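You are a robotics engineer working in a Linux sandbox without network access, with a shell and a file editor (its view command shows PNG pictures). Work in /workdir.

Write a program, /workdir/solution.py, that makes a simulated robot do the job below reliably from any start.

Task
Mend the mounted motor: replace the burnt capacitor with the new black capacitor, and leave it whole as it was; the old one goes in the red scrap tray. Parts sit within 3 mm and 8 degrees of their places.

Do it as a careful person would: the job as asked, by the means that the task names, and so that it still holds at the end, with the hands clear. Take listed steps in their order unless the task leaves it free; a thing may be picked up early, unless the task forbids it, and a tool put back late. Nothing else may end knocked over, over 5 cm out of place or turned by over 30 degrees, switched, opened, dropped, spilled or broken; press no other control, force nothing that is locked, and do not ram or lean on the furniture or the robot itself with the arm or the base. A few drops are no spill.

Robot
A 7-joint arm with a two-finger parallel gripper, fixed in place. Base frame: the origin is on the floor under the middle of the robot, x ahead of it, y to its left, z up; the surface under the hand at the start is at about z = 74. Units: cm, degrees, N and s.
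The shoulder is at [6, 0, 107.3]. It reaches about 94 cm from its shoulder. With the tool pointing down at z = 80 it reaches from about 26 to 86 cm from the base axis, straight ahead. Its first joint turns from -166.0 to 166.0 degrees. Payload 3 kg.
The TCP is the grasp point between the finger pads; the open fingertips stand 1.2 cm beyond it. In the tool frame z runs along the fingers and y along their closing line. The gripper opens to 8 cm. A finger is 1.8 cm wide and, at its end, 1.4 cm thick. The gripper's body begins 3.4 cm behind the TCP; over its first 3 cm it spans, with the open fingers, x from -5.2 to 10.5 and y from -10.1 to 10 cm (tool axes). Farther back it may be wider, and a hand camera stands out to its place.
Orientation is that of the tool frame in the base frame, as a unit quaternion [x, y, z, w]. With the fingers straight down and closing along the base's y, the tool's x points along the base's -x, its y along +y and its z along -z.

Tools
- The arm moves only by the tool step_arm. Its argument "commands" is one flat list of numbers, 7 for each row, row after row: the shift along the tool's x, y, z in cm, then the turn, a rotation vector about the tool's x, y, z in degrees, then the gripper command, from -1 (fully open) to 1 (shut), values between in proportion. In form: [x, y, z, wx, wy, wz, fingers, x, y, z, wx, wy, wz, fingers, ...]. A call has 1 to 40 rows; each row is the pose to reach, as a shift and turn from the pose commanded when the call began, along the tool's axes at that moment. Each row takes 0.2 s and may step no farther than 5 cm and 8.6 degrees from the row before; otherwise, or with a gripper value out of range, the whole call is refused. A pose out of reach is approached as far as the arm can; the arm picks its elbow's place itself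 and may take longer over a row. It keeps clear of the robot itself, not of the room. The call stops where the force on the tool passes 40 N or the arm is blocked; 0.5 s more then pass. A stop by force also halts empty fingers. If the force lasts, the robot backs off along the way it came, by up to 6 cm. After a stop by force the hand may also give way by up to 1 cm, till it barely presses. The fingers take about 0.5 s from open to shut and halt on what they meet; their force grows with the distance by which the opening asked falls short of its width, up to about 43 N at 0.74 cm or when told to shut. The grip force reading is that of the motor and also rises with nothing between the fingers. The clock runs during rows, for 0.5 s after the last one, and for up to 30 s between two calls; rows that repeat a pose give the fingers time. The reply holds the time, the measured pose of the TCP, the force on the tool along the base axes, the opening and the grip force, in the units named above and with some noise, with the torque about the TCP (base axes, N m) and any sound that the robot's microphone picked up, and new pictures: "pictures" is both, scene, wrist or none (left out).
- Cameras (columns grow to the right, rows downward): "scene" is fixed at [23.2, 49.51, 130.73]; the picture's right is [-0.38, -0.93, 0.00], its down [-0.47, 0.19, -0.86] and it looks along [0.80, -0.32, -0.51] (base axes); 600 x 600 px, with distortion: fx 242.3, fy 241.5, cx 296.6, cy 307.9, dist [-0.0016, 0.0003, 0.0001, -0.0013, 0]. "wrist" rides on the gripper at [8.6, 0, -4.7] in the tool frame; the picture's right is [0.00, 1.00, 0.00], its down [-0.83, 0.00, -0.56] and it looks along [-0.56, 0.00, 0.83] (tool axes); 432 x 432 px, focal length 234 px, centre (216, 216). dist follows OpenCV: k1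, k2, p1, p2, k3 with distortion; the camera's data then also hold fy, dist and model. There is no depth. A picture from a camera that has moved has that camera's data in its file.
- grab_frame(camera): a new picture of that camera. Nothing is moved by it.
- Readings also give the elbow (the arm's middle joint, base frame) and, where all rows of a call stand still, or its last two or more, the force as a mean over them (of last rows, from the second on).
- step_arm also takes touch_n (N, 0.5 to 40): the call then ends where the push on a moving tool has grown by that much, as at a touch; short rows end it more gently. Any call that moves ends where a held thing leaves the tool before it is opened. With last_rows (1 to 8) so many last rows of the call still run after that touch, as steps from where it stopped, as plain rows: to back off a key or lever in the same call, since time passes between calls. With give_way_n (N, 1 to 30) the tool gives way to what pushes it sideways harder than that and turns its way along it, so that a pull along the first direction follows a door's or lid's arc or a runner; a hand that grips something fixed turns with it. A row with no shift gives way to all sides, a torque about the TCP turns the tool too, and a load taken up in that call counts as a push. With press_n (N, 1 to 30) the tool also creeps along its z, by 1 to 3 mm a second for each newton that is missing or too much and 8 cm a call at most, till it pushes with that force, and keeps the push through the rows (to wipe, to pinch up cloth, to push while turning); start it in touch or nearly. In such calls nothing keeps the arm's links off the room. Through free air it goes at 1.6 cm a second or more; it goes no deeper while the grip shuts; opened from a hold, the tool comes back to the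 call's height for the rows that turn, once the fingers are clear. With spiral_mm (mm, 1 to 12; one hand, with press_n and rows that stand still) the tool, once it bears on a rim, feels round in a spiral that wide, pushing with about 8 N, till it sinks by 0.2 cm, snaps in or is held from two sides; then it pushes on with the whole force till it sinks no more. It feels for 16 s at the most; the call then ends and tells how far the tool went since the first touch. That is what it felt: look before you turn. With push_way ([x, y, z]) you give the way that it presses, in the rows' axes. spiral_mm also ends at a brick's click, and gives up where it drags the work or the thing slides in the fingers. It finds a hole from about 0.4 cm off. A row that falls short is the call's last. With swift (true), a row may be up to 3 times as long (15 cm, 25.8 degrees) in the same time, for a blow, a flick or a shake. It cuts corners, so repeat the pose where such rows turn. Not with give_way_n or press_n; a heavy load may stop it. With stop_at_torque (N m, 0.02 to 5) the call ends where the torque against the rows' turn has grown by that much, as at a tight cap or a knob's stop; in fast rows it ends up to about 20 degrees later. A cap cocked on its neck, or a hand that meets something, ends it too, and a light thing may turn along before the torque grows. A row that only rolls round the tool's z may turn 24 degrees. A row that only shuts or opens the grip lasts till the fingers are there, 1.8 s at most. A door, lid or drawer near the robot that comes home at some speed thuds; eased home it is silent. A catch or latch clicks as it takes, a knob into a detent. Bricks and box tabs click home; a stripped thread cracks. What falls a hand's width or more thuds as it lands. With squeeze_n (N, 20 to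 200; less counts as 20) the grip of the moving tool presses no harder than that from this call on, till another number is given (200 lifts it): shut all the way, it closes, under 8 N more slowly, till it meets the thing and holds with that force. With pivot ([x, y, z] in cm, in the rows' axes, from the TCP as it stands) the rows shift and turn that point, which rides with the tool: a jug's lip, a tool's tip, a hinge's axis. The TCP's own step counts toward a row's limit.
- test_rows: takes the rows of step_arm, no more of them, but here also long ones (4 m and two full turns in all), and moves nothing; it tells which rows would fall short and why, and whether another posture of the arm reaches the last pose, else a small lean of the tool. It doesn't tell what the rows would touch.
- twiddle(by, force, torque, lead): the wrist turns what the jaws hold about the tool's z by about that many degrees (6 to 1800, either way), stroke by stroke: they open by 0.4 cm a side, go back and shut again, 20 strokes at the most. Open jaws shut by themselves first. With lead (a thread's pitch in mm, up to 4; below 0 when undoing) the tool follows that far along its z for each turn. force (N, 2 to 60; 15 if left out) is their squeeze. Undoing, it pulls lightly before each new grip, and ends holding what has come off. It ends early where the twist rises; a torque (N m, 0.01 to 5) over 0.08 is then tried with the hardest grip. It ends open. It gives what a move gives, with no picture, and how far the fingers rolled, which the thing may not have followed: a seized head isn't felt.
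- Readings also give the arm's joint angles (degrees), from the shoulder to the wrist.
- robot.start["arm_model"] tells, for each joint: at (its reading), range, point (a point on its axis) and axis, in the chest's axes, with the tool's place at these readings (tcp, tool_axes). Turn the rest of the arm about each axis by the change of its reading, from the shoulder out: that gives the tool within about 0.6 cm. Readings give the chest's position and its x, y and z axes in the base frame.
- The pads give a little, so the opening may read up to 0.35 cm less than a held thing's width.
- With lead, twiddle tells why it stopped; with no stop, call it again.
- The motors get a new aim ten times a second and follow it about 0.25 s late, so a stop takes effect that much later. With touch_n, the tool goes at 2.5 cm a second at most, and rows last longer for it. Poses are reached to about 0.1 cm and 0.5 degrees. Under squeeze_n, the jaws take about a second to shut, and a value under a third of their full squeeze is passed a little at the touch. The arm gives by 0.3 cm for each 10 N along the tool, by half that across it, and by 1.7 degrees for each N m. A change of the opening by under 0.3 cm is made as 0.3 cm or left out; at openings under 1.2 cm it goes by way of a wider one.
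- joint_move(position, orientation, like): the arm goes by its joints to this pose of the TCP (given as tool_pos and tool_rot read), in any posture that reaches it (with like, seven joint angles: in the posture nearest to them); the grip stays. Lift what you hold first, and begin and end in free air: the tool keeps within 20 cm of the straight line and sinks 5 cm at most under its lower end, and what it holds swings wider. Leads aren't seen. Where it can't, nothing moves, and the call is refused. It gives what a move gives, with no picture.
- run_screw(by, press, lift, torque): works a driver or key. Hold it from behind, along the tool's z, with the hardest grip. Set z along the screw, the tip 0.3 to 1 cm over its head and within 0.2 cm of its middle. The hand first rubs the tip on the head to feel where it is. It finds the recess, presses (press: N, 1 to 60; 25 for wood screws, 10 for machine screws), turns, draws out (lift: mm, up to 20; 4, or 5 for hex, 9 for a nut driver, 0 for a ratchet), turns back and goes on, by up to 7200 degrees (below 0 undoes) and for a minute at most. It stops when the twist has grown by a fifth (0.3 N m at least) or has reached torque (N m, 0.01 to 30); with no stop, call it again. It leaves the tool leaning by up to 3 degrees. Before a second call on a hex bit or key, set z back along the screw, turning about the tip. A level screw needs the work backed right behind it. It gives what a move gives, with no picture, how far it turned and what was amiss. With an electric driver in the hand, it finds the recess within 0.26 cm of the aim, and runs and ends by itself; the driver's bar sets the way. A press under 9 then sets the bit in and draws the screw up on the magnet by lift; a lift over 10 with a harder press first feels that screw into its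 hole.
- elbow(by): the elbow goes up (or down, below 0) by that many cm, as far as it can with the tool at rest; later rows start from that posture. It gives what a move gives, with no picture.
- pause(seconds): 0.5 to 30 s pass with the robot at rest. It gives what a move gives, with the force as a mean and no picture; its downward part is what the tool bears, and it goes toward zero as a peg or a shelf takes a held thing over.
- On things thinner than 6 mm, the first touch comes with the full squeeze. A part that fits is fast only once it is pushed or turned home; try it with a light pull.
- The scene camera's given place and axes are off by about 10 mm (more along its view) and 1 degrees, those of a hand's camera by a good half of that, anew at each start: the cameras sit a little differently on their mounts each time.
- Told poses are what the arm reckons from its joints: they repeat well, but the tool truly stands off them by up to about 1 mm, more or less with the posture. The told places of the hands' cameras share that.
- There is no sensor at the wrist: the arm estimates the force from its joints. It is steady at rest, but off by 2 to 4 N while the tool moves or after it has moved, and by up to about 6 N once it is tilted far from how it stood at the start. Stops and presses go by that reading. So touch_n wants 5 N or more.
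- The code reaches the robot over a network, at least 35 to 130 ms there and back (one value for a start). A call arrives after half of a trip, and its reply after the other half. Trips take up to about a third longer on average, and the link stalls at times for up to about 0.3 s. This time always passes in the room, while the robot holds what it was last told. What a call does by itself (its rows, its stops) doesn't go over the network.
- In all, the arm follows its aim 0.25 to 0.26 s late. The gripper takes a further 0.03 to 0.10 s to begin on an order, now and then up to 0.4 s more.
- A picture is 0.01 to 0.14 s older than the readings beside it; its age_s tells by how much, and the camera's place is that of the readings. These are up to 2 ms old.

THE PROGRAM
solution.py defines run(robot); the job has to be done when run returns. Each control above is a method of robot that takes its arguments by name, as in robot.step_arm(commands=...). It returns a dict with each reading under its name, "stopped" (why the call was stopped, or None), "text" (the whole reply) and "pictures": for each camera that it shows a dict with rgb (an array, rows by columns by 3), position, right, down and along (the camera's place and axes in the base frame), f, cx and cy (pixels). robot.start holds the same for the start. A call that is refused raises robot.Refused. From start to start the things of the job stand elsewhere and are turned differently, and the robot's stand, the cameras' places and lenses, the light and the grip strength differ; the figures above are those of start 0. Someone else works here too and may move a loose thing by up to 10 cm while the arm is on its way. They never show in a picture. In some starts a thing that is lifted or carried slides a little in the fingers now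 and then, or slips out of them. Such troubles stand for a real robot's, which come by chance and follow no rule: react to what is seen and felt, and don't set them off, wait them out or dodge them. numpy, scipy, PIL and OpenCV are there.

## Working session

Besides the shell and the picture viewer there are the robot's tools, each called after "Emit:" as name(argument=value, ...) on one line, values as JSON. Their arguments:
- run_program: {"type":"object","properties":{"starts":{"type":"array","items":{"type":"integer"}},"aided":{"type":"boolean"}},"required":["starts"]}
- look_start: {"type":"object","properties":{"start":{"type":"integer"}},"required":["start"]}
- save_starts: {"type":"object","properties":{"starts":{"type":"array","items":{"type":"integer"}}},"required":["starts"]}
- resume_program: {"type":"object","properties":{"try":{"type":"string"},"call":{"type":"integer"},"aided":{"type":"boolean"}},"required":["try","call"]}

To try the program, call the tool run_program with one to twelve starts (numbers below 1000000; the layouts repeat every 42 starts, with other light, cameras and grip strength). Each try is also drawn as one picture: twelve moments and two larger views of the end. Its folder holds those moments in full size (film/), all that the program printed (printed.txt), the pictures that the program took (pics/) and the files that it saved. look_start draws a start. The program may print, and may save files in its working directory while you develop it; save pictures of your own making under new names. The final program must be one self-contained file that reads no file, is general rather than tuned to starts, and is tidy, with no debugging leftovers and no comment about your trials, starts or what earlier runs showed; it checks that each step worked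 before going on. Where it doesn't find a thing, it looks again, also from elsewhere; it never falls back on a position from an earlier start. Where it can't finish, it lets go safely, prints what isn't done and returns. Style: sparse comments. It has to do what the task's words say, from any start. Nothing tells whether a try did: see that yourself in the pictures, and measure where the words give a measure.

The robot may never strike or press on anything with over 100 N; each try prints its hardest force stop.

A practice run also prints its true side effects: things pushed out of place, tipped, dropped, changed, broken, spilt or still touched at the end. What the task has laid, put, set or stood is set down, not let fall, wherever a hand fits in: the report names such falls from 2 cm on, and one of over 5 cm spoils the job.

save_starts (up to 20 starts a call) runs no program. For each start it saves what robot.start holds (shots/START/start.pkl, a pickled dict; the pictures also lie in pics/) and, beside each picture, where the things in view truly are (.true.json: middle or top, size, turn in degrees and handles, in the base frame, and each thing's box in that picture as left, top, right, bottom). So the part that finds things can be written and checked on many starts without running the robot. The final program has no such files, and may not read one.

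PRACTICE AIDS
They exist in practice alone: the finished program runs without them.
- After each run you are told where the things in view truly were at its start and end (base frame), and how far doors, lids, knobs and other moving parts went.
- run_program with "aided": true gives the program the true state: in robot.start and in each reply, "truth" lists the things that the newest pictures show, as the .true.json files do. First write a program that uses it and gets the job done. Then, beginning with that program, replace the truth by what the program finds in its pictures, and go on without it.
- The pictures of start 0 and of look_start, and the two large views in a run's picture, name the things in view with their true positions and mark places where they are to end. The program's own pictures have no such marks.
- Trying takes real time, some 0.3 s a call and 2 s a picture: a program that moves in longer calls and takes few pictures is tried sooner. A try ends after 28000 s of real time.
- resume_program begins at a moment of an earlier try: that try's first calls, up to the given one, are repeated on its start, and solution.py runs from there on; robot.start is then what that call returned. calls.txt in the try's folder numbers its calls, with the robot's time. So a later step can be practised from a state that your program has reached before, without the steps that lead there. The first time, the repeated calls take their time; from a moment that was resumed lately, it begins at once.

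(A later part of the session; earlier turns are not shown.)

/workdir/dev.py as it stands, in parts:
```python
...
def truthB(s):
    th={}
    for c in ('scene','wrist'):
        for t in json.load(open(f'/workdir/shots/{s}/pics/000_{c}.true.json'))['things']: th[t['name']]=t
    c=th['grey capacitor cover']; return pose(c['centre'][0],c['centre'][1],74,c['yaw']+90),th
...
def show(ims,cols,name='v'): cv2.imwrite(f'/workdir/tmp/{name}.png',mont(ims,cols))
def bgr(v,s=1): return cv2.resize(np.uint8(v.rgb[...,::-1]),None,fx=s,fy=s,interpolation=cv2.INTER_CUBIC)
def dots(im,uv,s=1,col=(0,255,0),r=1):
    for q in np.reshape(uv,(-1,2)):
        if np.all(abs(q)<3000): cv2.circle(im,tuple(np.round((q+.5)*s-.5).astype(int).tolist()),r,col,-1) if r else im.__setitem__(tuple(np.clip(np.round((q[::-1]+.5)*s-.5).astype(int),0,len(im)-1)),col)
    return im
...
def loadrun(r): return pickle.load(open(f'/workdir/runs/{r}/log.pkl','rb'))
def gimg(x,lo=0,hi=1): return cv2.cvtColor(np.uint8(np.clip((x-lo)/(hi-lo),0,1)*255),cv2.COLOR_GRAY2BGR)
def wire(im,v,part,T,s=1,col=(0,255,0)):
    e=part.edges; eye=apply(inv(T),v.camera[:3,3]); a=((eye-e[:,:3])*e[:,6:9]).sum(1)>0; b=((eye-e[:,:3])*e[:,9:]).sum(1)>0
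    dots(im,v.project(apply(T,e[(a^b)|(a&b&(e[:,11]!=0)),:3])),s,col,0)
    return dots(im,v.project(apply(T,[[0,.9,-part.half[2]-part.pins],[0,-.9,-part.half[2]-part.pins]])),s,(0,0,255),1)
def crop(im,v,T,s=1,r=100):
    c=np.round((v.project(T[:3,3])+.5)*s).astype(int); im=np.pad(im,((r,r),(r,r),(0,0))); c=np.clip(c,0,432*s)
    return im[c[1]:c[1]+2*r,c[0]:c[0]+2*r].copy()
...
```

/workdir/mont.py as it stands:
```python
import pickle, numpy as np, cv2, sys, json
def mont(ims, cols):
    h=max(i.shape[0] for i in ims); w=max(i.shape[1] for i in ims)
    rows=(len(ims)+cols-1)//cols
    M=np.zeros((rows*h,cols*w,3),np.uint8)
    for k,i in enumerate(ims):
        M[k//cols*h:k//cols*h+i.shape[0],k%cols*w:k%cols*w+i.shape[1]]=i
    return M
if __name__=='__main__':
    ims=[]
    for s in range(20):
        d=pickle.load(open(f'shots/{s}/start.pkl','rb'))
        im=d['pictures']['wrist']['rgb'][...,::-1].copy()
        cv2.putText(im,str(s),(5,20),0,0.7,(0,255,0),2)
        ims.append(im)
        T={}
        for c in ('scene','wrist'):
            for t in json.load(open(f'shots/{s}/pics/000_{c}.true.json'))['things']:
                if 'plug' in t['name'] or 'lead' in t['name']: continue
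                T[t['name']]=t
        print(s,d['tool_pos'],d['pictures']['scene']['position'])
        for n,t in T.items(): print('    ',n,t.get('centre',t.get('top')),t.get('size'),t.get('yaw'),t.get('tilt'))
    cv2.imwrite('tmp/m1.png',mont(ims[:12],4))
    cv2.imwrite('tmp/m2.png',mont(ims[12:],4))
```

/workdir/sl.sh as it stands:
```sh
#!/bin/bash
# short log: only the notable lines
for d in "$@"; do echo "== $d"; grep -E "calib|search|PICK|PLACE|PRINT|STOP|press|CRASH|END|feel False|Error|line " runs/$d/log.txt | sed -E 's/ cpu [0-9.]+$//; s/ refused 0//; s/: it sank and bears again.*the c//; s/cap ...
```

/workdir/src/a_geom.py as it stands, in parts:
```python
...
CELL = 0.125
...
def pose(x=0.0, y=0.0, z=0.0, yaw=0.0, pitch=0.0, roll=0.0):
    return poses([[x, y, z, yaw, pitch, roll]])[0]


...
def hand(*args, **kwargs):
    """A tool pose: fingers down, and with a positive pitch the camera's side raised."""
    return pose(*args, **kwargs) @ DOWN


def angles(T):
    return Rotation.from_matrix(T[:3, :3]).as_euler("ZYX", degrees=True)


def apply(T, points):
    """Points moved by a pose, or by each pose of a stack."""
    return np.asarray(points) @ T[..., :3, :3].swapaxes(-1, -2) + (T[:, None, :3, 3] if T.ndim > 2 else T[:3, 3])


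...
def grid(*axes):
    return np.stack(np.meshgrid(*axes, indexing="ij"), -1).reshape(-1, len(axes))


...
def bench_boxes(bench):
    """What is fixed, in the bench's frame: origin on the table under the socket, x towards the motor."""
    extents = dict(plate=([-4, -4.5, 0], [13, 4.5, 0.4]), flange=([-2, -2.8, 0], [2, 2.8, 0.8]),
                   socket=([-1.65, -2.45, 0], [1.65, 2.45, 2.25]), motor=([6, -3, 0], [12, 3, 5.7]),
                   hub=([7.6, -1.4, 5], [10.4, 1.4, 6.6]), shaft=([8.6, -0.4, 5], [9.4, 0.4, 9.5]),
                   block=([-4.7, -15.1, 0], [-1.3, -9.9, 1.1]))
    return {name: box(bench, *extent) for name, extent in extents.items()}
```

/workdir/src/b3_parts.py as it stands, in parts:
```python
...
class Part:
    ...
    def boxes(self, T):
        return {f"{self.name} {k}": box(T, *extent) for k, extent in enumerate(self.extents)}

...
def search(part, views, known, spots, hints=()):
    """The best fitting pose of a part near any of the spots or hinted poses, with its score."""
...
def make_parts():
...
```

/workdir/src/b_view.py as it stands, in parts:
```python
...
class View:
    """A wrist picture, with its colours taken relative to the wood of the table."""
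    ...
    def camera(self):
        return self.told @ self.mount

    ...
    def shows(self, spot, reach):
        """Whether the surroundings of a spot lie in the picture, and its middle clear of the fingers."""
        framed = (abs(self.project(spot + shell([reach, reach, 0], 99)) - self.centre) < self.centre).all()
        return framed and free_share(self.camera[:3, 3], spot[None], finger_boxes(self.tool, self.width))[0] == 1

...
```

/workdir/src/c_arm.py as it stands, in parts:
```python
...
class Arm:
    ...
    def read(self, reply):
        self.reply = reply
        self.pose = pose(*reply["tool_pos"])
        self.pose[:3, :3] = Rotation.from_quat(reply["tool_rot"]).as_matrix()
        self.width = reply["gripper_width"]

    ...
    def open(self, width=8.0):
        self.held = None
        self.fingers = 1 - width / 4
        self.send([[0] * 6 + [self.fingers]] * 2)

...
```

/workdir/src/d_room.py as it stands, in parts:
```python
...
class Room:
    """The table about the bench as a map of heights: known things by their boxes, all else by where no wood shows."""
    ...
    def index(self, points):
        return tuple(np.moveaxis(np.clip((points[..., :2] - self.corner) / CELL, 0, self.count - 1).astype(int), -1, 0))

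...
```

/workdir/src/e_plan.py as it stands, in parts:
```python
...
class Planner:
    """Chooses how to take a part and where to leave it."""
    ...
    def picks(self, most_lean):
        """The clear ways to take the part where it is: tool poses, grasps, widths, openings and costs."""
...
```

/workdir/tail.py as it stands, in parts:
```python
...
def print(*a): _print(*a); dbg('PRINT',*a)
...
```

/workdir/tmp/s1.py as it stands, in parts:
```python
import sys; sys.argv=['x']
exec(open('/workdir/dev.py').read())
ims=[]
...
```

Emit:
resume_program(try="015_start1", call=173)

```text
start 1: the program ran to its end; ended at 258 s after 2 calls; force stops 0; side effects: new capacitor is still touched; picture: runs/017_start1/film.png
truly, at the start (base frame, cm): new black capacitor middle [70.0, 9.3, 75.0], turned 58.0 degrees; grey capacitor cover middle [60.7, 29.0, 77.2], turned -90.0 degrees; scrap tray top [47.6, 38.1, 74.4], turned -69.0 degrees; red scrap tray middle [47.6, 38.1, 75.5], turned -69.0 degrees; green plug middle [54.3, 5.1, 74.6], turned 90.0 degrees; brown plug middle [54.3, 0.9, 74.6], turned 90.0 degrees; yellow plug middle [54.3, -3.3, 74.6], turned 90.0 degrees; green lead middle [66.2, 5.1, 74.3]
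truly, at the end (base frame, cm): new black capacitor middle [60.7, 29.0, 77.0], turned 90.0 degrees; grey capacitor cover middle [58.9, 39.5, 76.3], turned -90.0 degrees; burnt capacitor middle [48.6, 38.2, 75.4], turned -99.0 degrees; scrap tray top [47.6, 38.1, 74.4], turned -69.0 degrees; red scrap tray middle [47.6, 38.1, 75.5], turned -69.0 degrees; green lead middle [66.2, 5.0, 74.3]; green plug middle [54.3, 5.1, 74.6], turned 90.0 degrees; leaflet middle [86.1, 38.2, 87.3], turned -87.0 degrees; brown lead middle [66.2, 0.9, 74.3]; brown plug middle [54.3, 0.9, 74.6], turned 90.0 degrees; green plug middle [78.1, 5.1, 74.6], turned 90.0 degrees; yellow lead middle [66.2, -3.4, 74.3]; yellow plug middle [54.3, -3.3, 74.6], turned 90.0 degrees; brown plug middle [78.1, 0.9, 74.6], turned 90.0 degrees; yellow plug middle [78.1, -3.3, 74.6], turned 90.0 degrees; blue lead middle [66.2, -7.6, 74.3]
start 236.2 [60.79, 29.16, 78.78] [ 0.2  0.  -1.9] [0.2, 0.1, -1.1] [-0.03, -0.09, -0.04] None stopped in row 3: it sank and bears again, or is held from two sides; the commanded pose is now the measured one
press 242.8 [60.62, 29.06, 78.74] [ 0.1 -1.8 -0.3] [2.0, 0.6, -1.6] [-0.06, 0.42, 0.03] None stopped in row 3: it sank and bears again, or is held from two sides; the commanded pose is now the measured one
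press 257.5 [60.86, 29.08, 78.39] [ 1.  -1.1  0.2] [0.0, -0.7, 1.0] [0.17, 0.0, -0.07] snap stopped in row 3: it sank and bears again, or is held from two sides; the commanded pose is now the measured one
```

```bash
cd /workdir && for s in 6 19 22; do ./sl.sh 015_start$s | head -7; done; ./sl.sh 015_start26 | head -32
```

```text
== 015_start6
  17.2 calib (0.20 -0.57 0.22|0.1 0.3 0.1) (70.66 34.01 73.92|-0.0 0.0 0.0) 128 [('grey c cover', [70.7, 34.0, 77.2], -90.0)]
  17.2 search tray 1.06 (-6.28 14.98 1.58|yaw 108.4 tilt 0.0 roll 0.0) ERR -0.32 0.09 1.10 tilt 0.0 v 7
  17.2 search new c 1.79 (8.96 -9.80 0.97|yaw 142.4 tilt 89.9 roll 0.4) ERR -0.05 -0.02 -0.11 tilt -0.1 v 7
  17.2 PRINT Trying again: there is no way to take the new c.
  33.8 PRINT Trying again: there is no way to take the new c.
  36.0 PRINT Trying again: there is no way to take the new c.
== 015_start19
  16.3 calib (0.69 0.46 0.26|0.2 -0.4 -0.4) (60.71 23.91 74.05|-0.0 0.0 0.0) 136 [('grey c cover', [60.7, 24.0, 77.2], -90.0)]
  16.3 search tray 1.02 (-3.96 16.32 1.45|yaw 109.0 tilt 0.0 roll 0.0) ERR 0.26 0.14 1.10 tilt 0.0 v 7
  16.3 search new c 1.23 (8.55 5.44 1.25|yaw -108.3 tilt 96.2 roll 4.0) ERR 0.01 -0.08 0.05 tilt -1.8 v 7
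  16.3 PRINT Trying again: there is no way to take the new c.
  32.2 PRINT Trying again: there is no way to take the new c.
  34.5 PRINT Trying again: there is no way to take the new c.
== 015_start22
  17.1 calib (0.26 0.36 -1.03|0.1 -0.5 0.0) (33.05 59.79 73.94|44.9 0.0 0.0) 138 [('grey c cover', [33.0, 59.9, 77.2], -45.0)]
  17.1 search tray 1.09 (4.06 18.38 1.56|yaw 90.2 tilt 0.0 roll 0.0) ERR -0.26 -0.06 1.10 tilt 0.0 v 7
  17.1 search new c 1.72 (4.27 -7.51 1.06|yaw 70.5 tilt 90.0 roll 0.0) ERR -0.09 -0.07 0.00 tilt 0.0 v 7
  17.1 PRINT Trying again: there is no way to take the new c.
  34.0 PRINT Trying again: there is no way to take the new c.
  36.2 PRINT Trying again: there is no way to take the new c.
== 015_start26
  18.1 calib (-0.61 -0.60 0.54|0.5 0.4 -0.1) (60.73 34.01 74.05|0.1 0.0 0.0) 125 [('grey c cover', [60.7, 34.0, 77.2], -90.0)]
  18.1 search tray 1.06 (-16.65 4.62 1.45|yaw 143.3 tilt 0.0 roll 0.0) ERR 0.08 0.01 1.10 tilt 0.0 v 7
  18.1 search new c 1.96 (-5.83 -19.61 0.95|yaw 82.1 tilt 90.0 roll 0.0) ERR 0.09 -0.06 0.00 tilt 0.0 v 7
  18.1 PICK new c block hand (-5.83 -19.61 1.57|82.1 0.0 0.0) off [0.62 0.   0.  ] w 3.8 5.6 refused 4
  50.1 PLACE new c table (-15.00 -12.00 0.95|yaw -180.0 tilt 90.0 roll 0.0) hand (-14.96 -11.98 1.58|180.0 0.0 0.0)
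  61.0 PICK new c block hand (-14.40 -12.00 1.57|-0.0 52.0 -0.0) off [0.62 0.   0.6 ] w 3.8 5.6
  81.3 PLACE new c block (-3.00 -12.50 2.60|yaw 180.0 tilt 0.0 roll 0.0) hand (-3.61 -12.48 3.25|-0.0 -38.0 0.0)
  96.9 PICK cover park hand (0.00 0.00 4.09|0.0 0.0 0.0) off [0.   0.   0.94] w 5.6 7.3999999999999995
 112.4 PLACE cover park (-5.00 9.00 2.30|yaw 0.0 tilt 0.0 roll 0.0) hand (-5.00 9.06 3.28|0.0 0.0 0.0)
 129.7 PICK burnt c tray hand (0.00 0.00 4.33|0.0 0.0 0.0) off [0.   0.   0.93] w 3.8 5.6
 146.0 PLACE burnt c tray (-16.62 4.80 2.58|yaw 22.8 tilt 24.0 roll 0.0) hand (-16.96 4.72 3.43|22.8 -24.0 0.0)
 148.0 PRINT Trying again: the part slipped out of the fingers.
 159.6 search burnt c 0.77 (-0.32 1.07 4.27|yaw -35.3 tilt 157.2 roll -20.8) ERR 0.14 0.35 0.84 tilt 136.2 v 25
 159.6 PICK burnt c tray hand (-0.69 0.72 5.10|63.0 -28.5 -10.1) off [ 0.   -0.76 -0.6 ] w 2.0 3.8
 175.3 PICK burnt c tray hand (-0.82 0.59 5.10|67.7 -26.6 -9.9) off [ 0.   -0.76 -0.6 ] w 2.0 3.8
 179.9 PICK burnt c tray hand (-0.72 0.67 5.10|62.9 -28.5 -10.1) off [ 0.   -0.76 -0.6 ] w 2.0 3.8
 194.2 PLACE burnt c tray (-16.62 4.80 2.58|yaw -37.2 tilt 105.0 roll -75.0) hand (-16.43 5.12 3.45|52.8 25.0 0.0)
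 215.0 search burnt c 0.38 (-16.09 5.46 2.25|yaw 131.4 tilt 90.0 roll 90.0) ERR 0.07 -0.01 0.00 tilt 0.0 v 34
 232.9 search burnt c 0.39 (-16.09 5.48 2.25|yaw 131.2 tilt 90.0 roll 90.0) ERR 0.07 0.01 0.00 tilt 0.0 v 37
 251.2 search burnt c -0.00 (2.14 0.33 3.44|yaw 8.7 tilt 49.1 roll 8.9) ERR 18.89 -4.68 0.89 tilt -40.9 v 40
 268.3 search burnt c 0.50 (-16.08 5.47 2.25|yaw 131.4 tilt 90.0 roll 90.0) ERR 0.08 -0.00 0.00 tilt 0.0 v 43
 286.2 search burnt c 0.38 (-16.09 5.47 2.25|yaw 131.1 tilt 90.0 roll 90.0) ERR 0.07 0.00 0.00 tilt 0.0 v 46
 303.9 search burnt c 0.32 (-4.23 11.67 1.58|yaw -91.3 tilt 164.2 roll -1.6)  v 49
 323.6 search burnt c 0.65 (16.90 -7.36 3.31|yaw -1.6 tilt 114.2 roll 7.9)  v 52
 335.0 search burnt c 1.25 (17.26 -5.87 3.28|yaw -5.5 tilt 169.3 roll 10.5)  v 55
 335.0 PRINT Trying again: there is no way to take the burnt c.
 345.0 PRINT Trying again: there is no way to take the burnt c.
 347.3 PRINT Trying again: there is no way to take the burnt c.
 349.5 PRINT Trying again: there is no way to take the burnt c.
 351.8 PRINT Trying again: there is no way to take the burnt c.
 354.1 PRINT Trying again: there is no way to take the burnt c.
```

```bash
cd /workdir && cat > tmp/off.py <<'E'
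exec(open('/workdir/dev.py').read())
class FakeArm:
    def __init__(s,B): s.pose=B@hand(z=12)
    def reaches(s,T): return True
def offline(r):
    d=loadrun(r); B=d['B']; room=Room(B); room.bare=np.unpackbits(d['bare']).reshape(room.count,room.count)
    parts=make_parts(); return d,B,room,parts
def boxes_of(B,parts,but):
    b=bench_boxes(B)
    for p in parts:
        if p is not but and p.pose is not None: b.update(p.boxes(p.pose))
    return b
def hmap(room,B,h,top=6,s=1,r=30):
    g=grid(np.arange(r-6,-r,-CELL),np.arange(r,-r,-CELL),[0]); v=h[room.index(apply(B,g))].reshape(-1,int(2*r/CELL))
    im=cv2.applyColorMap(np.uint8(np.clip(v/top,0,1)*255),cv2.COLORMAP_JET); im[v==0]=(200,220,235); return im
def hpix(B,p,r=30):
    q=apply(inv(B),p); return np.stack([(r-q[...,1])/CELL,(r-6-q[...,0])/CELL],-1)
E
cat > tmp/s2.py <<'E'
exec(open('/workdir/tmp/off.py').read())
ims=[]
for s in (6,19,22):
    d,B,room,parts=offline(f'015_start{s}')
    new,old,cover,tray=parts
    old.pose=B@pose(z=3.4); cover.pose=B@pose(z=3.15)
    views=[View(e['pic'],e['w'],d['mount']) for e in d['log'] if e['name']=='survey']
    spots=apply(B, grid(np.arange(-28, 21, 0.7), np.arange(-40, 32, 0.7), [0]))
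    for p in (tray,new): sc,p.pose=search(p,views,boxes_of(B,parts,p),spots)
    pickle.dump([p.pose for p in parts],open(f'/workdir/tmp/poses{s}.pkl','wb'))
    pl=Planner(FakeArm(B),room,B,tray.pose,new,list(boxes_of(B,parts,new).values()))
    t=pl.picks(60); print(s,len(t[0]))
    ims.append(dots(hmap(room,B,pl.maps[1]),hpix(B,apply(new.pose,new.points)),1,(0,0,0),0))
    v=min(views,key=lambda v:norm(v.camera[:3,3]-new.pose[:3,3])+100*(not v.shows(new.pose[:3,3],2))); ims.append(wire(bgr(v),v,new,new.pose))
show(ims[::2]+ims[1::2],3)
E
python tmp/s2.py
```

```text
6 0
19 0
22 0
```

View /workdir/tmp/v.png

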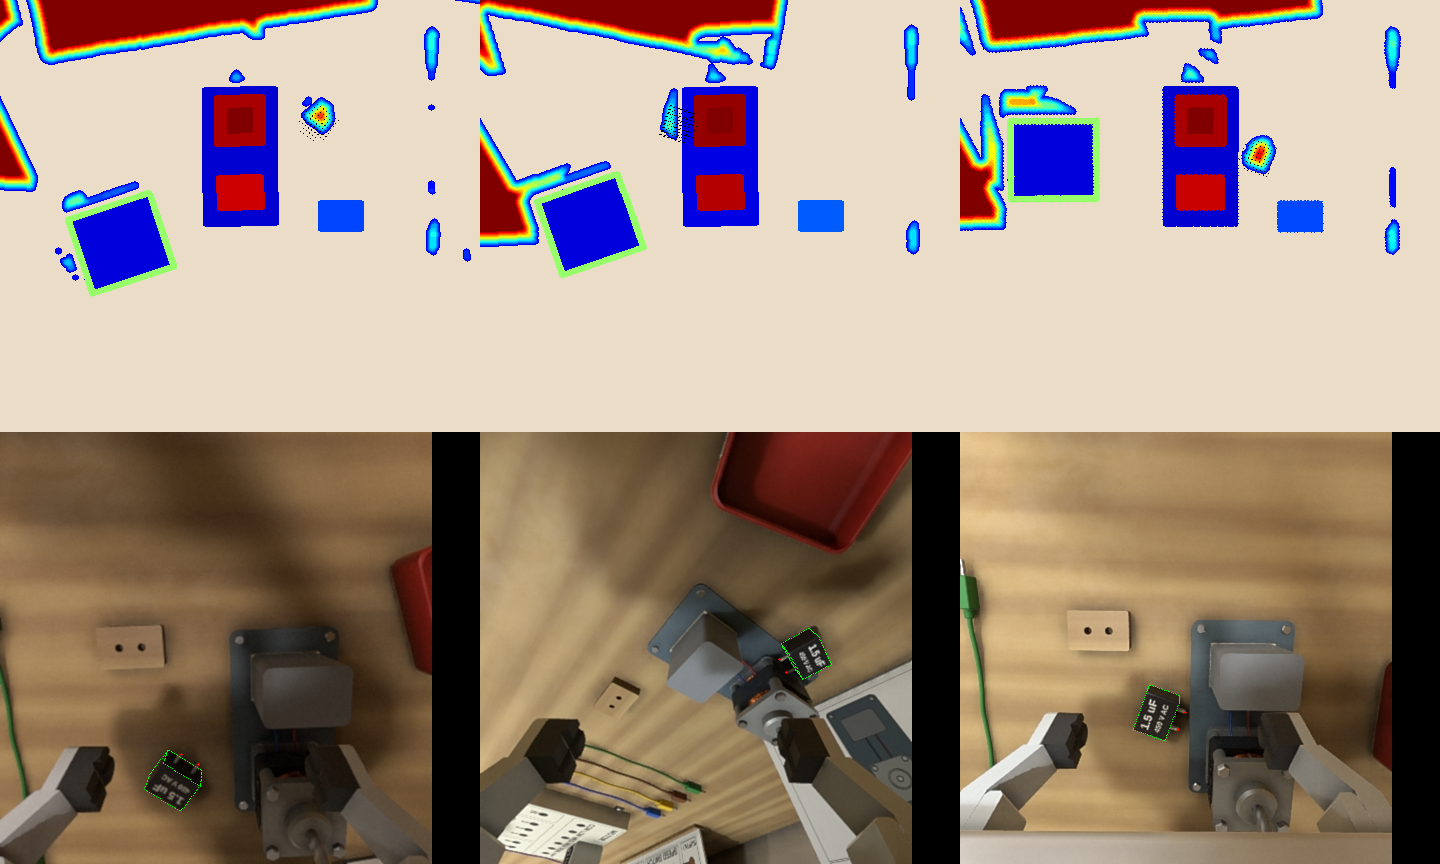

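```bash
cd /workdir && ls tmp/off.py tmp/s2.py tmp/poses*.pkl
```

```text
tmp/off.py
tmp/poses19.pkl
tmp/poses22.pkl
tmp/poses6.pkl
tmp/s2.py
```

```bash
cd /workdir && cat > tmp/s3.py <<'E'
exec(open('/workdir/tmp/off.py').read())
d,B,room,parts=offline('015_start26')
ims=[]
for k in (23,24,25,27,28,29,33,34,43,53,54,55):
    e=d['log'][k]; v=View(e['pic'],e['w'],d['mount']); ims.append(tag(bgr(v),f"{k} {e['name']}"))
show(ims,4)
E
python tmp/s3.py; sed -n '/148.0/,/215.0/p' runs/015_start26/log.txt | cut -c1-170
```

```text
 148.0 PRINT Trying again: the part slipped out of the fingers.
 159.6 search burnt capacitor 0.77 (-0.32 1.07 4.27|yaw -35.3 tilt 157.2 roll -20.8) ERR 0.14 0.35 0.84 tilt 136.2 v 25 cpu 8.1
 159.6 PICK burnt capacitor tray hand (-0.69 0.72 5.10|63.0 -28.5 -10.1) off [ 0.   -0.76 -0.6 ] w 2.0 3.8 refused 0 cpu 0.4
 173.7   track burnt capacitor 0.70 (-0.42 1.11 4.27|yaw -31.9 tilt 157.2 roll -20.8) d 0.11 3.4 ERR 0.03 0.39 0.84 tilt 136.2 v 26
 175.3   track burnt capacitor 0.77 (-0.48 0.97 4.27|yaw -30.1 tilt 157.2 roll -20.8) d 0.15 1.8 ERR -0.03 0.25 0.84 tilt 136.2 v 27
 175.3 PICK burnt capacitor tray hand (-0.82 0.59 5.10|67.7 -26.6 -9.9) off [ 0.   -0.76 -0.6 ] w 2.0 3.8 refused 0 cpu 0.3
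 179.9   track burnt capacitor 0.74 (-0.35 1.02 4.27|yaw -35.3 tilt 157.2 roll -20.8) d 0.14 5.2 ERR 0.12 0.30 0.84 tilt 136.2 v 28
 179.9 PICK burnt capacitor tray hand (-0.72 0.67 5.10|62.9 -28.5 -10.1) off [ 0.   -0.76 -0.6 ] w 2.0 3.8 refused 0 cpu 0.4
 184.5   track burnt capacitor 0.66 (-0.46 1.08 4.27|yaw -30.7 tilt 157.2 roll -20.8) d 0.12 4.6 ERR -0.01 0.36 0.84 tilt 136.2 v 29
 186.2   track burnt capacitor 0.70 (-0.50 1.00 4.27|yaw -29.6 tilt 157.2 roll -20.8) d 0.08 1.1 ERR -0.05 0.29 0.84 tilt 136.2 v 30
 189.4   feel True left 0.04 (-0.78 0.61 5.09|68.7 -28.7 -10.5) [1.5, 0.2, 1.8]  
 192.8   shut 2.03 [14.5, 40.7, 14.9, 121.9, -13.6, -9.6, -28.7]
 194.2 PLACE burnt capacitor tray (-16.62 4.80 2.58|yaw -37.2 tilt 105.0 roll -75.0) hand (-16.43 5.12 3.45|52.8 25.0 0.0) cpu 0.0
 197.4   carried (-16.48 5.03 7.08|52.6 25.0 -0.3) bottom 4.0
 197.4   track burnt capacitor 0.32 (-16.49 4.83 6.03|yaw -38.2 tilt 105.0 roll -75.0) d 0.25 0.0 ERR 0.60 0.67 0.09 tilt 31.0 v 31
 197.4   track tray 1.38 (-16.68 4.63 1.45|yaw 143.1 tilt 0.0 roll 0.0) d 0.18 0.3 ERR 0.05 0.02 1.10 tilt 0.0 v 31
 200.5   feel True left 0.08 (-16.38 5.19 4.23|52.9 24.9 0.4) [0.0, -0.6, 0.4]  
 202.5   feel True left 0.80 (-16.42 5.24 3.53|53.1 25.0 -0.2) [0.7, -1.1, 1.5] 7: the force on the tool changed by as much as was asked; th 
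 215.0 search burnt capacitor 0.38 (-16.09 5.46 2.25|yaw 131.4 tilt 90.0 roll 90.0) ERR 0.07 -0.01 0.00 tilt 0.0 v 34 cpu 6.8
```

View /workdir/tmp/v.png

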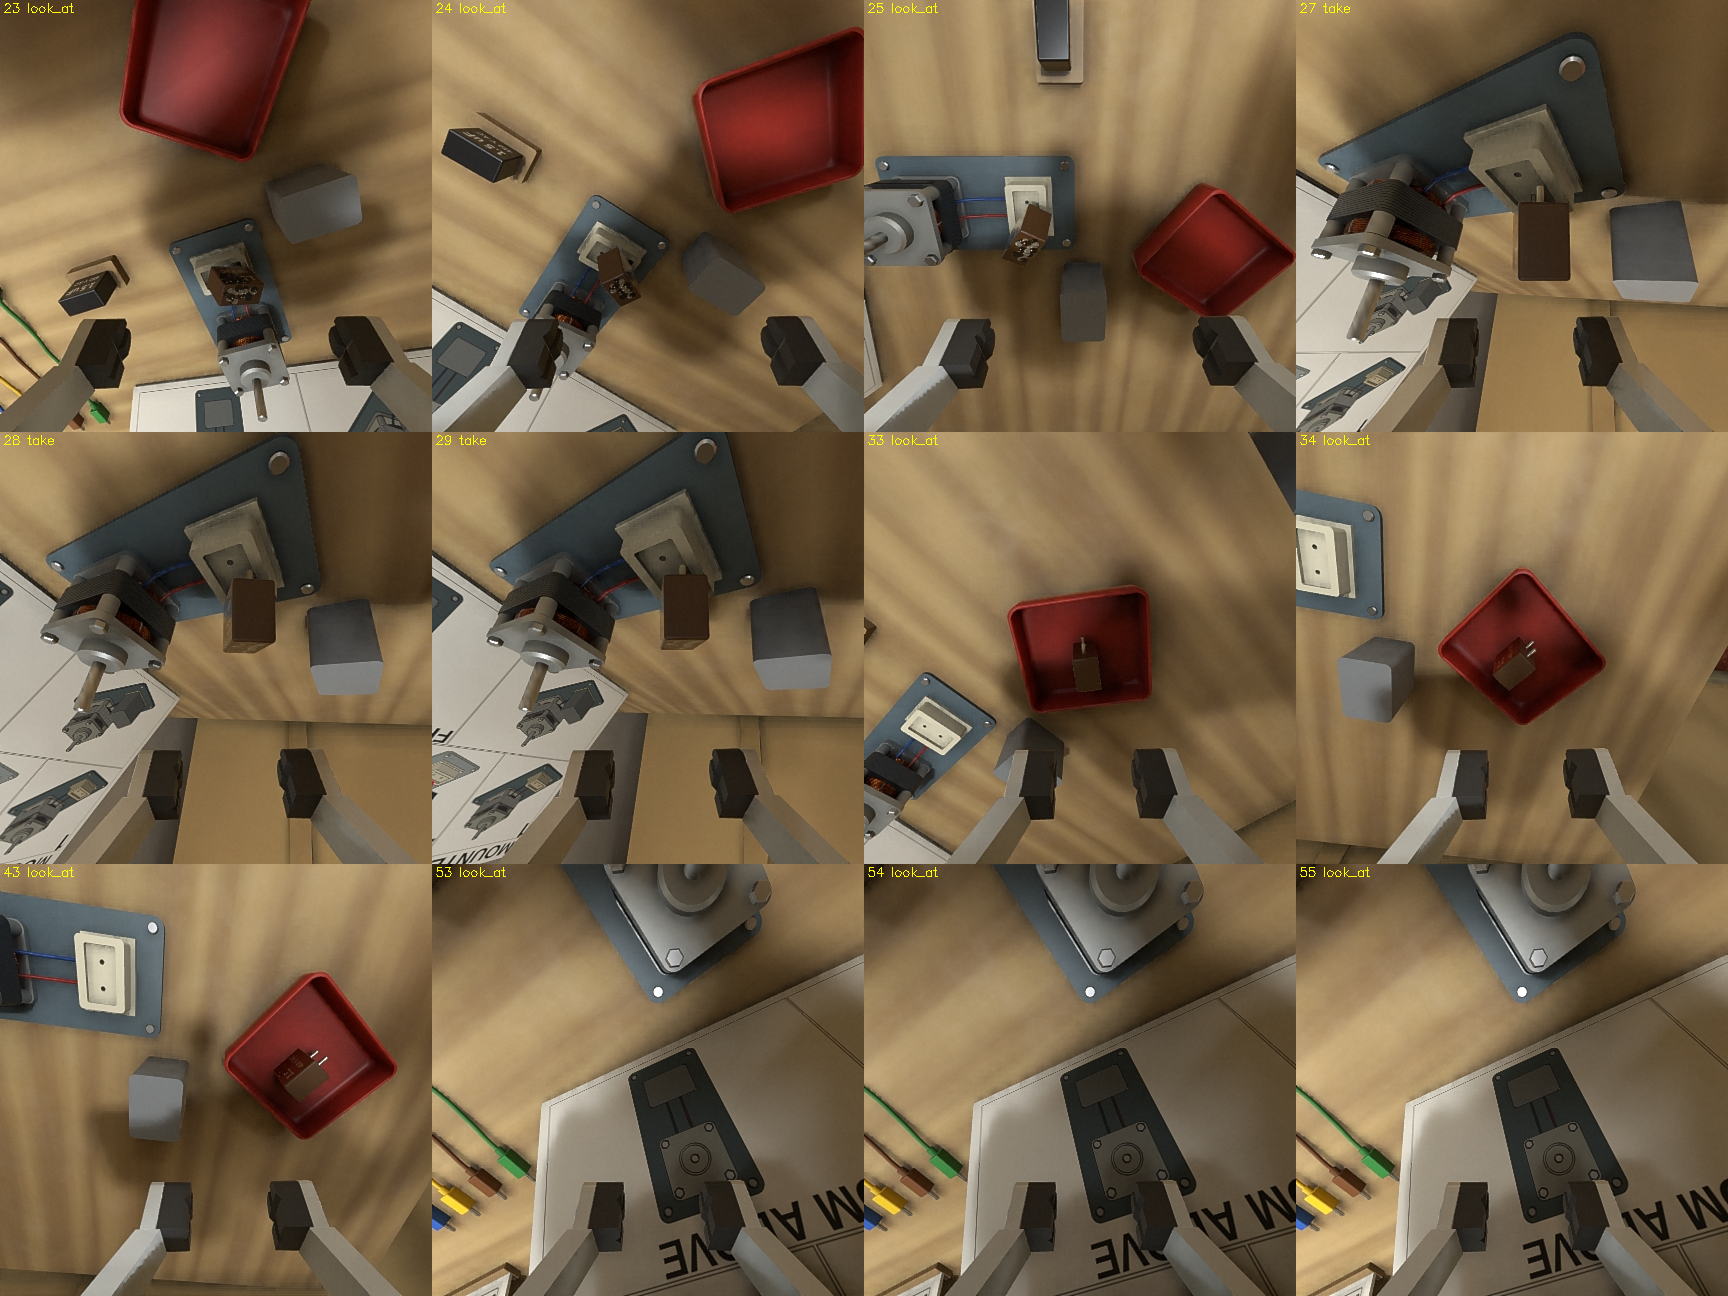

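```bash
cd /workdir && cat > tmp/s4.py <<'E'
exec(open('/workdir/tmp/off.py').read())
ims=[]
for r,k in (('015_start26',33),('015_start26',34),('015_start0',26),('015_start1',30),('015_start1',33)):
    d=loadrun(r); e=d['log'][k]; v=View(e['pic'],e['w'],d['mount']); T=e['poses']['tray']
    for im in (bgr(v),gimg(v.green,-1,0.2),gimg(v.warm,-0.5,1.5),gimg(v.light,-2.5,0)):
        ims.append(cv2.resize(crop(im,v,T,1,90),None,fx=1.5,fy=1.5))
ims=[ims[4*i+j] for j in range(4) for i in range(5)]
d=loadrun('015_start4')
for e in d['log']: ims.append(cv2.resize(bgr(View(e['pic'],e['w'],np.eye(4))),(270,270)))
show(ims,5)
print(truthB(4)[0][:3,3],angles(truthB(4)[0]),[e['pic']['position'] for e in d['log']])
E
python tmp/s4.py
```

```text
[65.7 34.  74. ] [0. 0. 0.] [array([ 42.8 , -14.67, 112.07]), array([ 37.81, -10.31, 112.06])]
```

View /workdir/tmp/v.png

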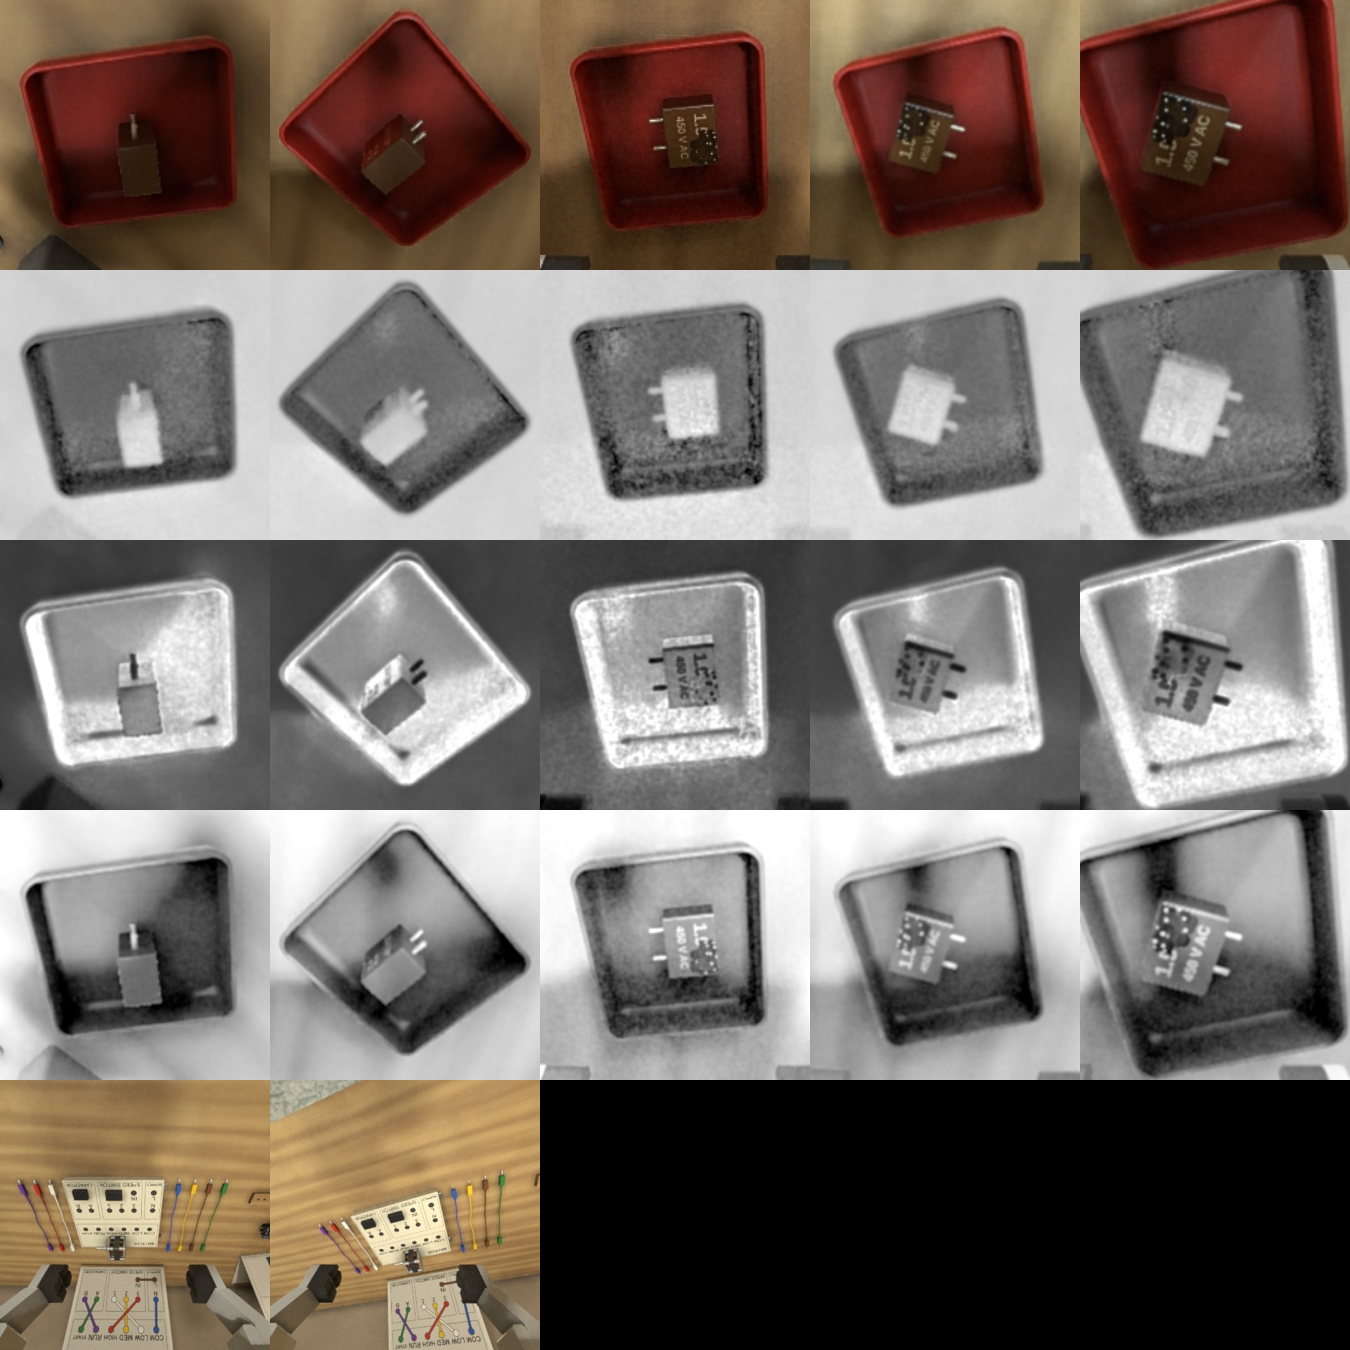

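```bash
cd /workdir && for s in 7 10 14 17; do echo == $s; grep -B4 -A2 "not where it was" runs/015_start$s/log.txt | cut -c1-160; done; echo; grep -h "track cover" runs/015_start*/log.txt | awk '{print $4}' | sort -n | tr '\n' ' '; echo;  grep -h "track burnt" runs/015_start*/log.txt | awk '{print $5}' | sort -n | tr '\n' ' '; echo; grep -h "track new" runs/015_start*/log.txt | awk '{print $5}' | sort -n | tr '\n' ' '; echo; grep -h "track tray" runs/015_start*/log.txt | awk '{print $4}' | sort -n | tr '\n' ' '
```

```text
== 7
 297.2   press (28, 3) {'spiral_mm': 3} True (-0.13 -0.00 4.33|0.4 -0.5 1.4) [0.4, -0.4, -1.4] 3: it sank and bears again, or is held from two sides; the c snap
 302.4   track new capacitor 1.75 (-0.07 -0.09 3.40|yaw 179.3 tilt 0.0 roll 0.0) d 0.12 0.7 ERR 0.01 -0.19 0.05 tilt -2.0 v 45
 302.4 PICK cover seat hand (-9.37 3.02 3.19|-0.7 0.0 0.0) off [0.   0.   0.94] w 5.6 7.3999999999999995 refused 0 cpu 0.3
 307.5   track cover -0.69 (-8.70 3.86 2.25|yaw 3.4 tilt 0.0 roll 0.0) d 1.07 4.1 ERR -1.20 -5.83 0.05 tilt 0.0 v 46
 307.5 PRINT Trying again: the cover is not where it was.
 318.4 search cover 1.49 (-7.35 9.60 2.25|yaw 176.3 tilt 0.0 roll 0.0) ERR 0.15 -0.08 0.05 tilt 0.0 v 49 cpu 7.0
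 336.1 search cover 1.15 (-7.34 9.54 2.25|yaw -3.5 tilt 0.0 roll 0.0) ERR 0.16 -0.14 0.05 tilt 0.0 v 52 cpu 6.4
== 10
 189.9   press (28, 3) {'spiral_mm': 3} True (0.01 -0.00 4.32|0.1 0.2 0.0) [1.7, 2.3, 1.1] 3: it sank and bears again, or is held from two sides; the c snap
 195.2   track new capacitor 1.63 (0.08 0.05 3.40|yaw -179.7 tilt 0.0 roll 0.0) d 0.10 0.3 ERR 0.06 0.13 -0.09 tilt -1.0 v 35
 195.2 PICK cover seat hand (-9.66 2.99 3.33|-0.2 0.0 0.0) off [0.   0.   0.94] w 5.6 7.3999999999999995 refused 0 cpu 0.3
 200.2   track cover -0.83 (-8.89 1.91 2.39|yaw 11.4 tilt 0.0 roll 0.0) d 1.33 11.6 ERR 5.69 4.49 0.05 tilt 0.0 v 36
 200.2 PRINT Trying again: the cover is not where it was.
 210.7 search cover 1.35 (-14.63 -2.50 2.39|yaw 176.7 tilt 0.0 roll 0.0) ERR -0.05 0.08 0.05 tilt 0.0 v 39 cpu 6.7
 227.9 search cover 1.20 (-14.61 -2.49 2.39|yaw 176.6 tilt 0.0 roll 0.0) ERR -0.03 0.09 0.05 tilt 0.0 v 42 cpu 6.4
== 14
 202.8   press (28, 3) {'spiral_mm': 3} True (0.08 0.04 4.30|0.0 1.3 0.1) [-2.0, 1.0, 2.7] 3: it sank and bears again, or is held from two sides; the c snap
 208.0   track new capacitor 1.52 (0.05 0.03 3.40|yaw -179.9 tilt 0.0 roll 0.0) d 0.06 0.1 ERR 0.01 0.02 -0.06 tilt -1.0 v 34
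 208.0 PICK cover seat hand (-9.51 3.07 3.30|-0.3 0.0 0.0) off [0.   0.   0.94] w 5.6 7.3999999999999995 refused 0 cpu 0.3
 212.9   track cover -0.64 (-8.38 1.36 2.36|yaw -0.9 tilt 0.0 roll 0.0) d 2.05 0.6 ERR 9.18 -2.14 0.05 tilt 0.0 v 35
 212.9 PRINT Trying again: the cover is not where it was.
 223.3 search cover 1.41 (-17.58 3.47 2.36|yaw -12.7 tilt 0.0 roll 0.0) ERR -0.02 -0.02 0.05 tilt 0.0 v 38 cpu 6.6
 241.3 search cover 1.14 (-17.60 3.45 2.36|yaw -12.9 tilt 0.0 roll 0.0) ERR -0.03 -0.04 0.05 tilt 0.0 v 41 cpu 6.3
== 17
  17.8 search tray 1.32 (-2.79 14.38 1.50|yaw 114.4 tilt 0.0 roll 0.0) ERR -0.06 0.08 1.10 tilt 0.0 v 7 cpu 3.6
  17.8 search new capacitor 1.69 (-9.01 -8.81 1.00|yaw 146.7 tilt 90.0 roll 0.0) ERR 0.05 -0.01 0.00 tilt 0.0 v 7 cpu 10.0
  17.8 PICK new capacitor block hand (-9.51 -8.48 1.62|-33.3 -16.0 -0.0) off [ 0.62  0.   -0.6 ] w 3.8 5.6 refused 0 cpu 0.6
  38.3   track new capacitor -0.23 (-2.12 -12.53 1.00|yaw 133.0 tilt 90.0 roll 0.0) d 7.83 13.8 ERR 11.82 -6.05 0.00 tilt 0.0 v 8
  38.3 PRINT Trying again: the new capacitor is not where it was.
  52.6 search new capacitor 1.93 (-13.78 -6.32 0.93|yaw -29.1 tilt 88.5 roll -0.1) ERR 0.07 0.05 -0.09 tilt -1.5 v 11 cpu 8.1
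  52.6 PICK new capacitor block hand (-13.79 -6.31 1.55|-29.1 -1.5 -0.1) off [-0.62  0.    0.  ] w 3.8 5.6 refused 0 cpu 0.5

-0.83 -0.69 -0.64 0.37 0.59 0.64 0.66 0.71 0.73 0.75 0.76 0.76 0.77 0.77 0.84 0.85 0.85 0.86 0.87 0.87 0.90 0.90 0.92 0.93 0.93 0.94 0.94 0.94 0.95 0.96 0.97 0.99 0.99 1.01 1.01 1.02 1.02 1.03 1.03 1.04 1.05 1.06 1.08 1.10 1.10 1.15 1.18 1.21 1.23 1.23 1.25 1.26 1.31 1.31 1.31 1.37 1.46 1.48 1.50 1.50 1.50 1.51 1.60 1.64 1.65 
0.32 0.38 0.63 0.65 0.66 0.67 0.70 0.70 0.72 0.73 0.73 0.74 0.77 0.79 0.80 0.82 0.89 0.89 0.89 0.93 0.97 0.98 1.00 1.01 1.01 1.01 1.02 1.02 1.03 1.05 1.06 1.07 1.07 1.13 
-0.23 0.64 0.69 0.69 0.76 0.78 0.78 0.80 0.82 0.89 0.90 0.93 1.04 1.07 1.14 1.20 1.23 1.25 1.27 1.27 1.30 1.33 1.35 1.35 1.37 1.38 1.39 1.41 1.44 1.45 1.45 1.46 1.48 1.50 1.51 1.52 1.52 1.54 1.54 1.56 1.56 1.57 1.57 1.59 1.59 1.60 1.63 1.64 1.66 1.68 1.68 1.69 1.69 1.69 1.70 1.73 1.74 1.75 1.76 1.77 1.80 1.85 1.87 1.89 1.89 1.90 1.91 1.91 1.92 1.94 1.94 1.97 1.98 2.05 2.07 2.08 2.10 2.12 2.12 2.14 2.15 2.15 2.16 2.16 2.17 2.18 2.18 2.19 2.23 2.25 2.25 2.26 2.26 2.26 2.27 2.28 2.29 2.29 2.30 2.30 2.33 2.34 2.36 2.37 2.38 2.39 2.41 2.42 2.42 2.43 2.44 2.50 2.55 2.56 2.56 2.60 
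0.78 0.81 0.81 0.83 0.84 0.87 0.87 1.09 1.20 1.22 1.28 1.29 1.30 1.33 1.38 1.42 
```

```bash
cd /workdir && sed -n '/PICK cover park/,/PICK burnt/p' runs/015_start7/log.txt | grep -v "feel True\|shut" | cut -c1-160; cat > tmp/s5.py <<'E'
exec(open('/workdir/tmp/off.py').read())
d=loadrun('015_start7'); ims=[]
for k,e in enumerate(d['log']):
    t=e['truth'].get('grey capacitor cover')
    if t and t['_n']==k and t['tilt']>20:
        v=View(e['pic'],e['w'],d['mount']); ims.append(tag(crop(bgr(v,2),v,pose(*t['centre']),2,150),f"{k} {e['name']} {t['tilt']}"))
show(ims,5)
E
python tmp/s5.py
```

```text
  98.4 PICK cover park hand (0.00 0.00 4.09|-0.0 0.0 0.0) off [0.   0.   0.94] w 5.6 7.3999999999999995 refused 0 cpu 0.5
 103.8   track cover 0.95 (-0.05 -0.02 3.15|yaw 0.2 tilt 0.0 roll 0.0) d 0.06 0.2 ERR 0.03 -0.12 0.05 tilt 0.0 v 16
 105.3   track cover 1.10 (-0.03 -0.02 3.15|yaw -0.1 tilt 0.0 roll 0.0) d 0.04 0.1 ERR 0.05 -0.12 0.05 tilt 0.0 v 17
 114.5   heard pop
 114.5 PLACE cover park (-9.50 3.00 2.25|yaw 0.0 tilt 0.0 roll 0.0) hand (-9.52 3.08 3.21|-0.0 0.0 0.0) cpu 0.3
 117.5   carried (-9.55 3.09 8.97|-0.1 0.1 0.1) bottom 5.8
 117.5   track cover 0.75 (-9.56 3.01 8.01|yaw -0.1 tilt 0.0 roll 0.0) d 0.12 0.0 ERR 0.03 -0.17 0.11 tilt 0.0 v 18
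 128.5   track cover 1.37 (-9.37 3.02 2.25|yaw -0.7 tilt 0.0 roll 0.0) d 0.13 0.7 ERR 0.12 -0.16 0.05 tilt 0.0 v 19
 128.5   track tray 0.87 (8.02 14.26 1.40|yaw 82.6 tilt 0.0 roll 0.0) d 0.50 1.2 ERR 0.63 0.05 1.10 tilt 0.0 v 20
 128.5 PICK burnt capacitor tray hand (0.00 0.00 4.33|-0.0 0.0 0.0) off [0.   0.   0.93] w 3.8 5.6 refused 0 cpu 0.2Traceback (most recent call last):
  File "/workdir/tmp/s5.py", line 7, in <module>
    show(ims,5)
    ~~~~^^^^^^^
  File "<string>", line 14, in show
  File "/workdir/mont.py", line 3, in mont
    h=max(i.shape[0] for i in ims); w=max(i.shape[1] for i in ims)
ValueError: max() iterable argument is empty
```

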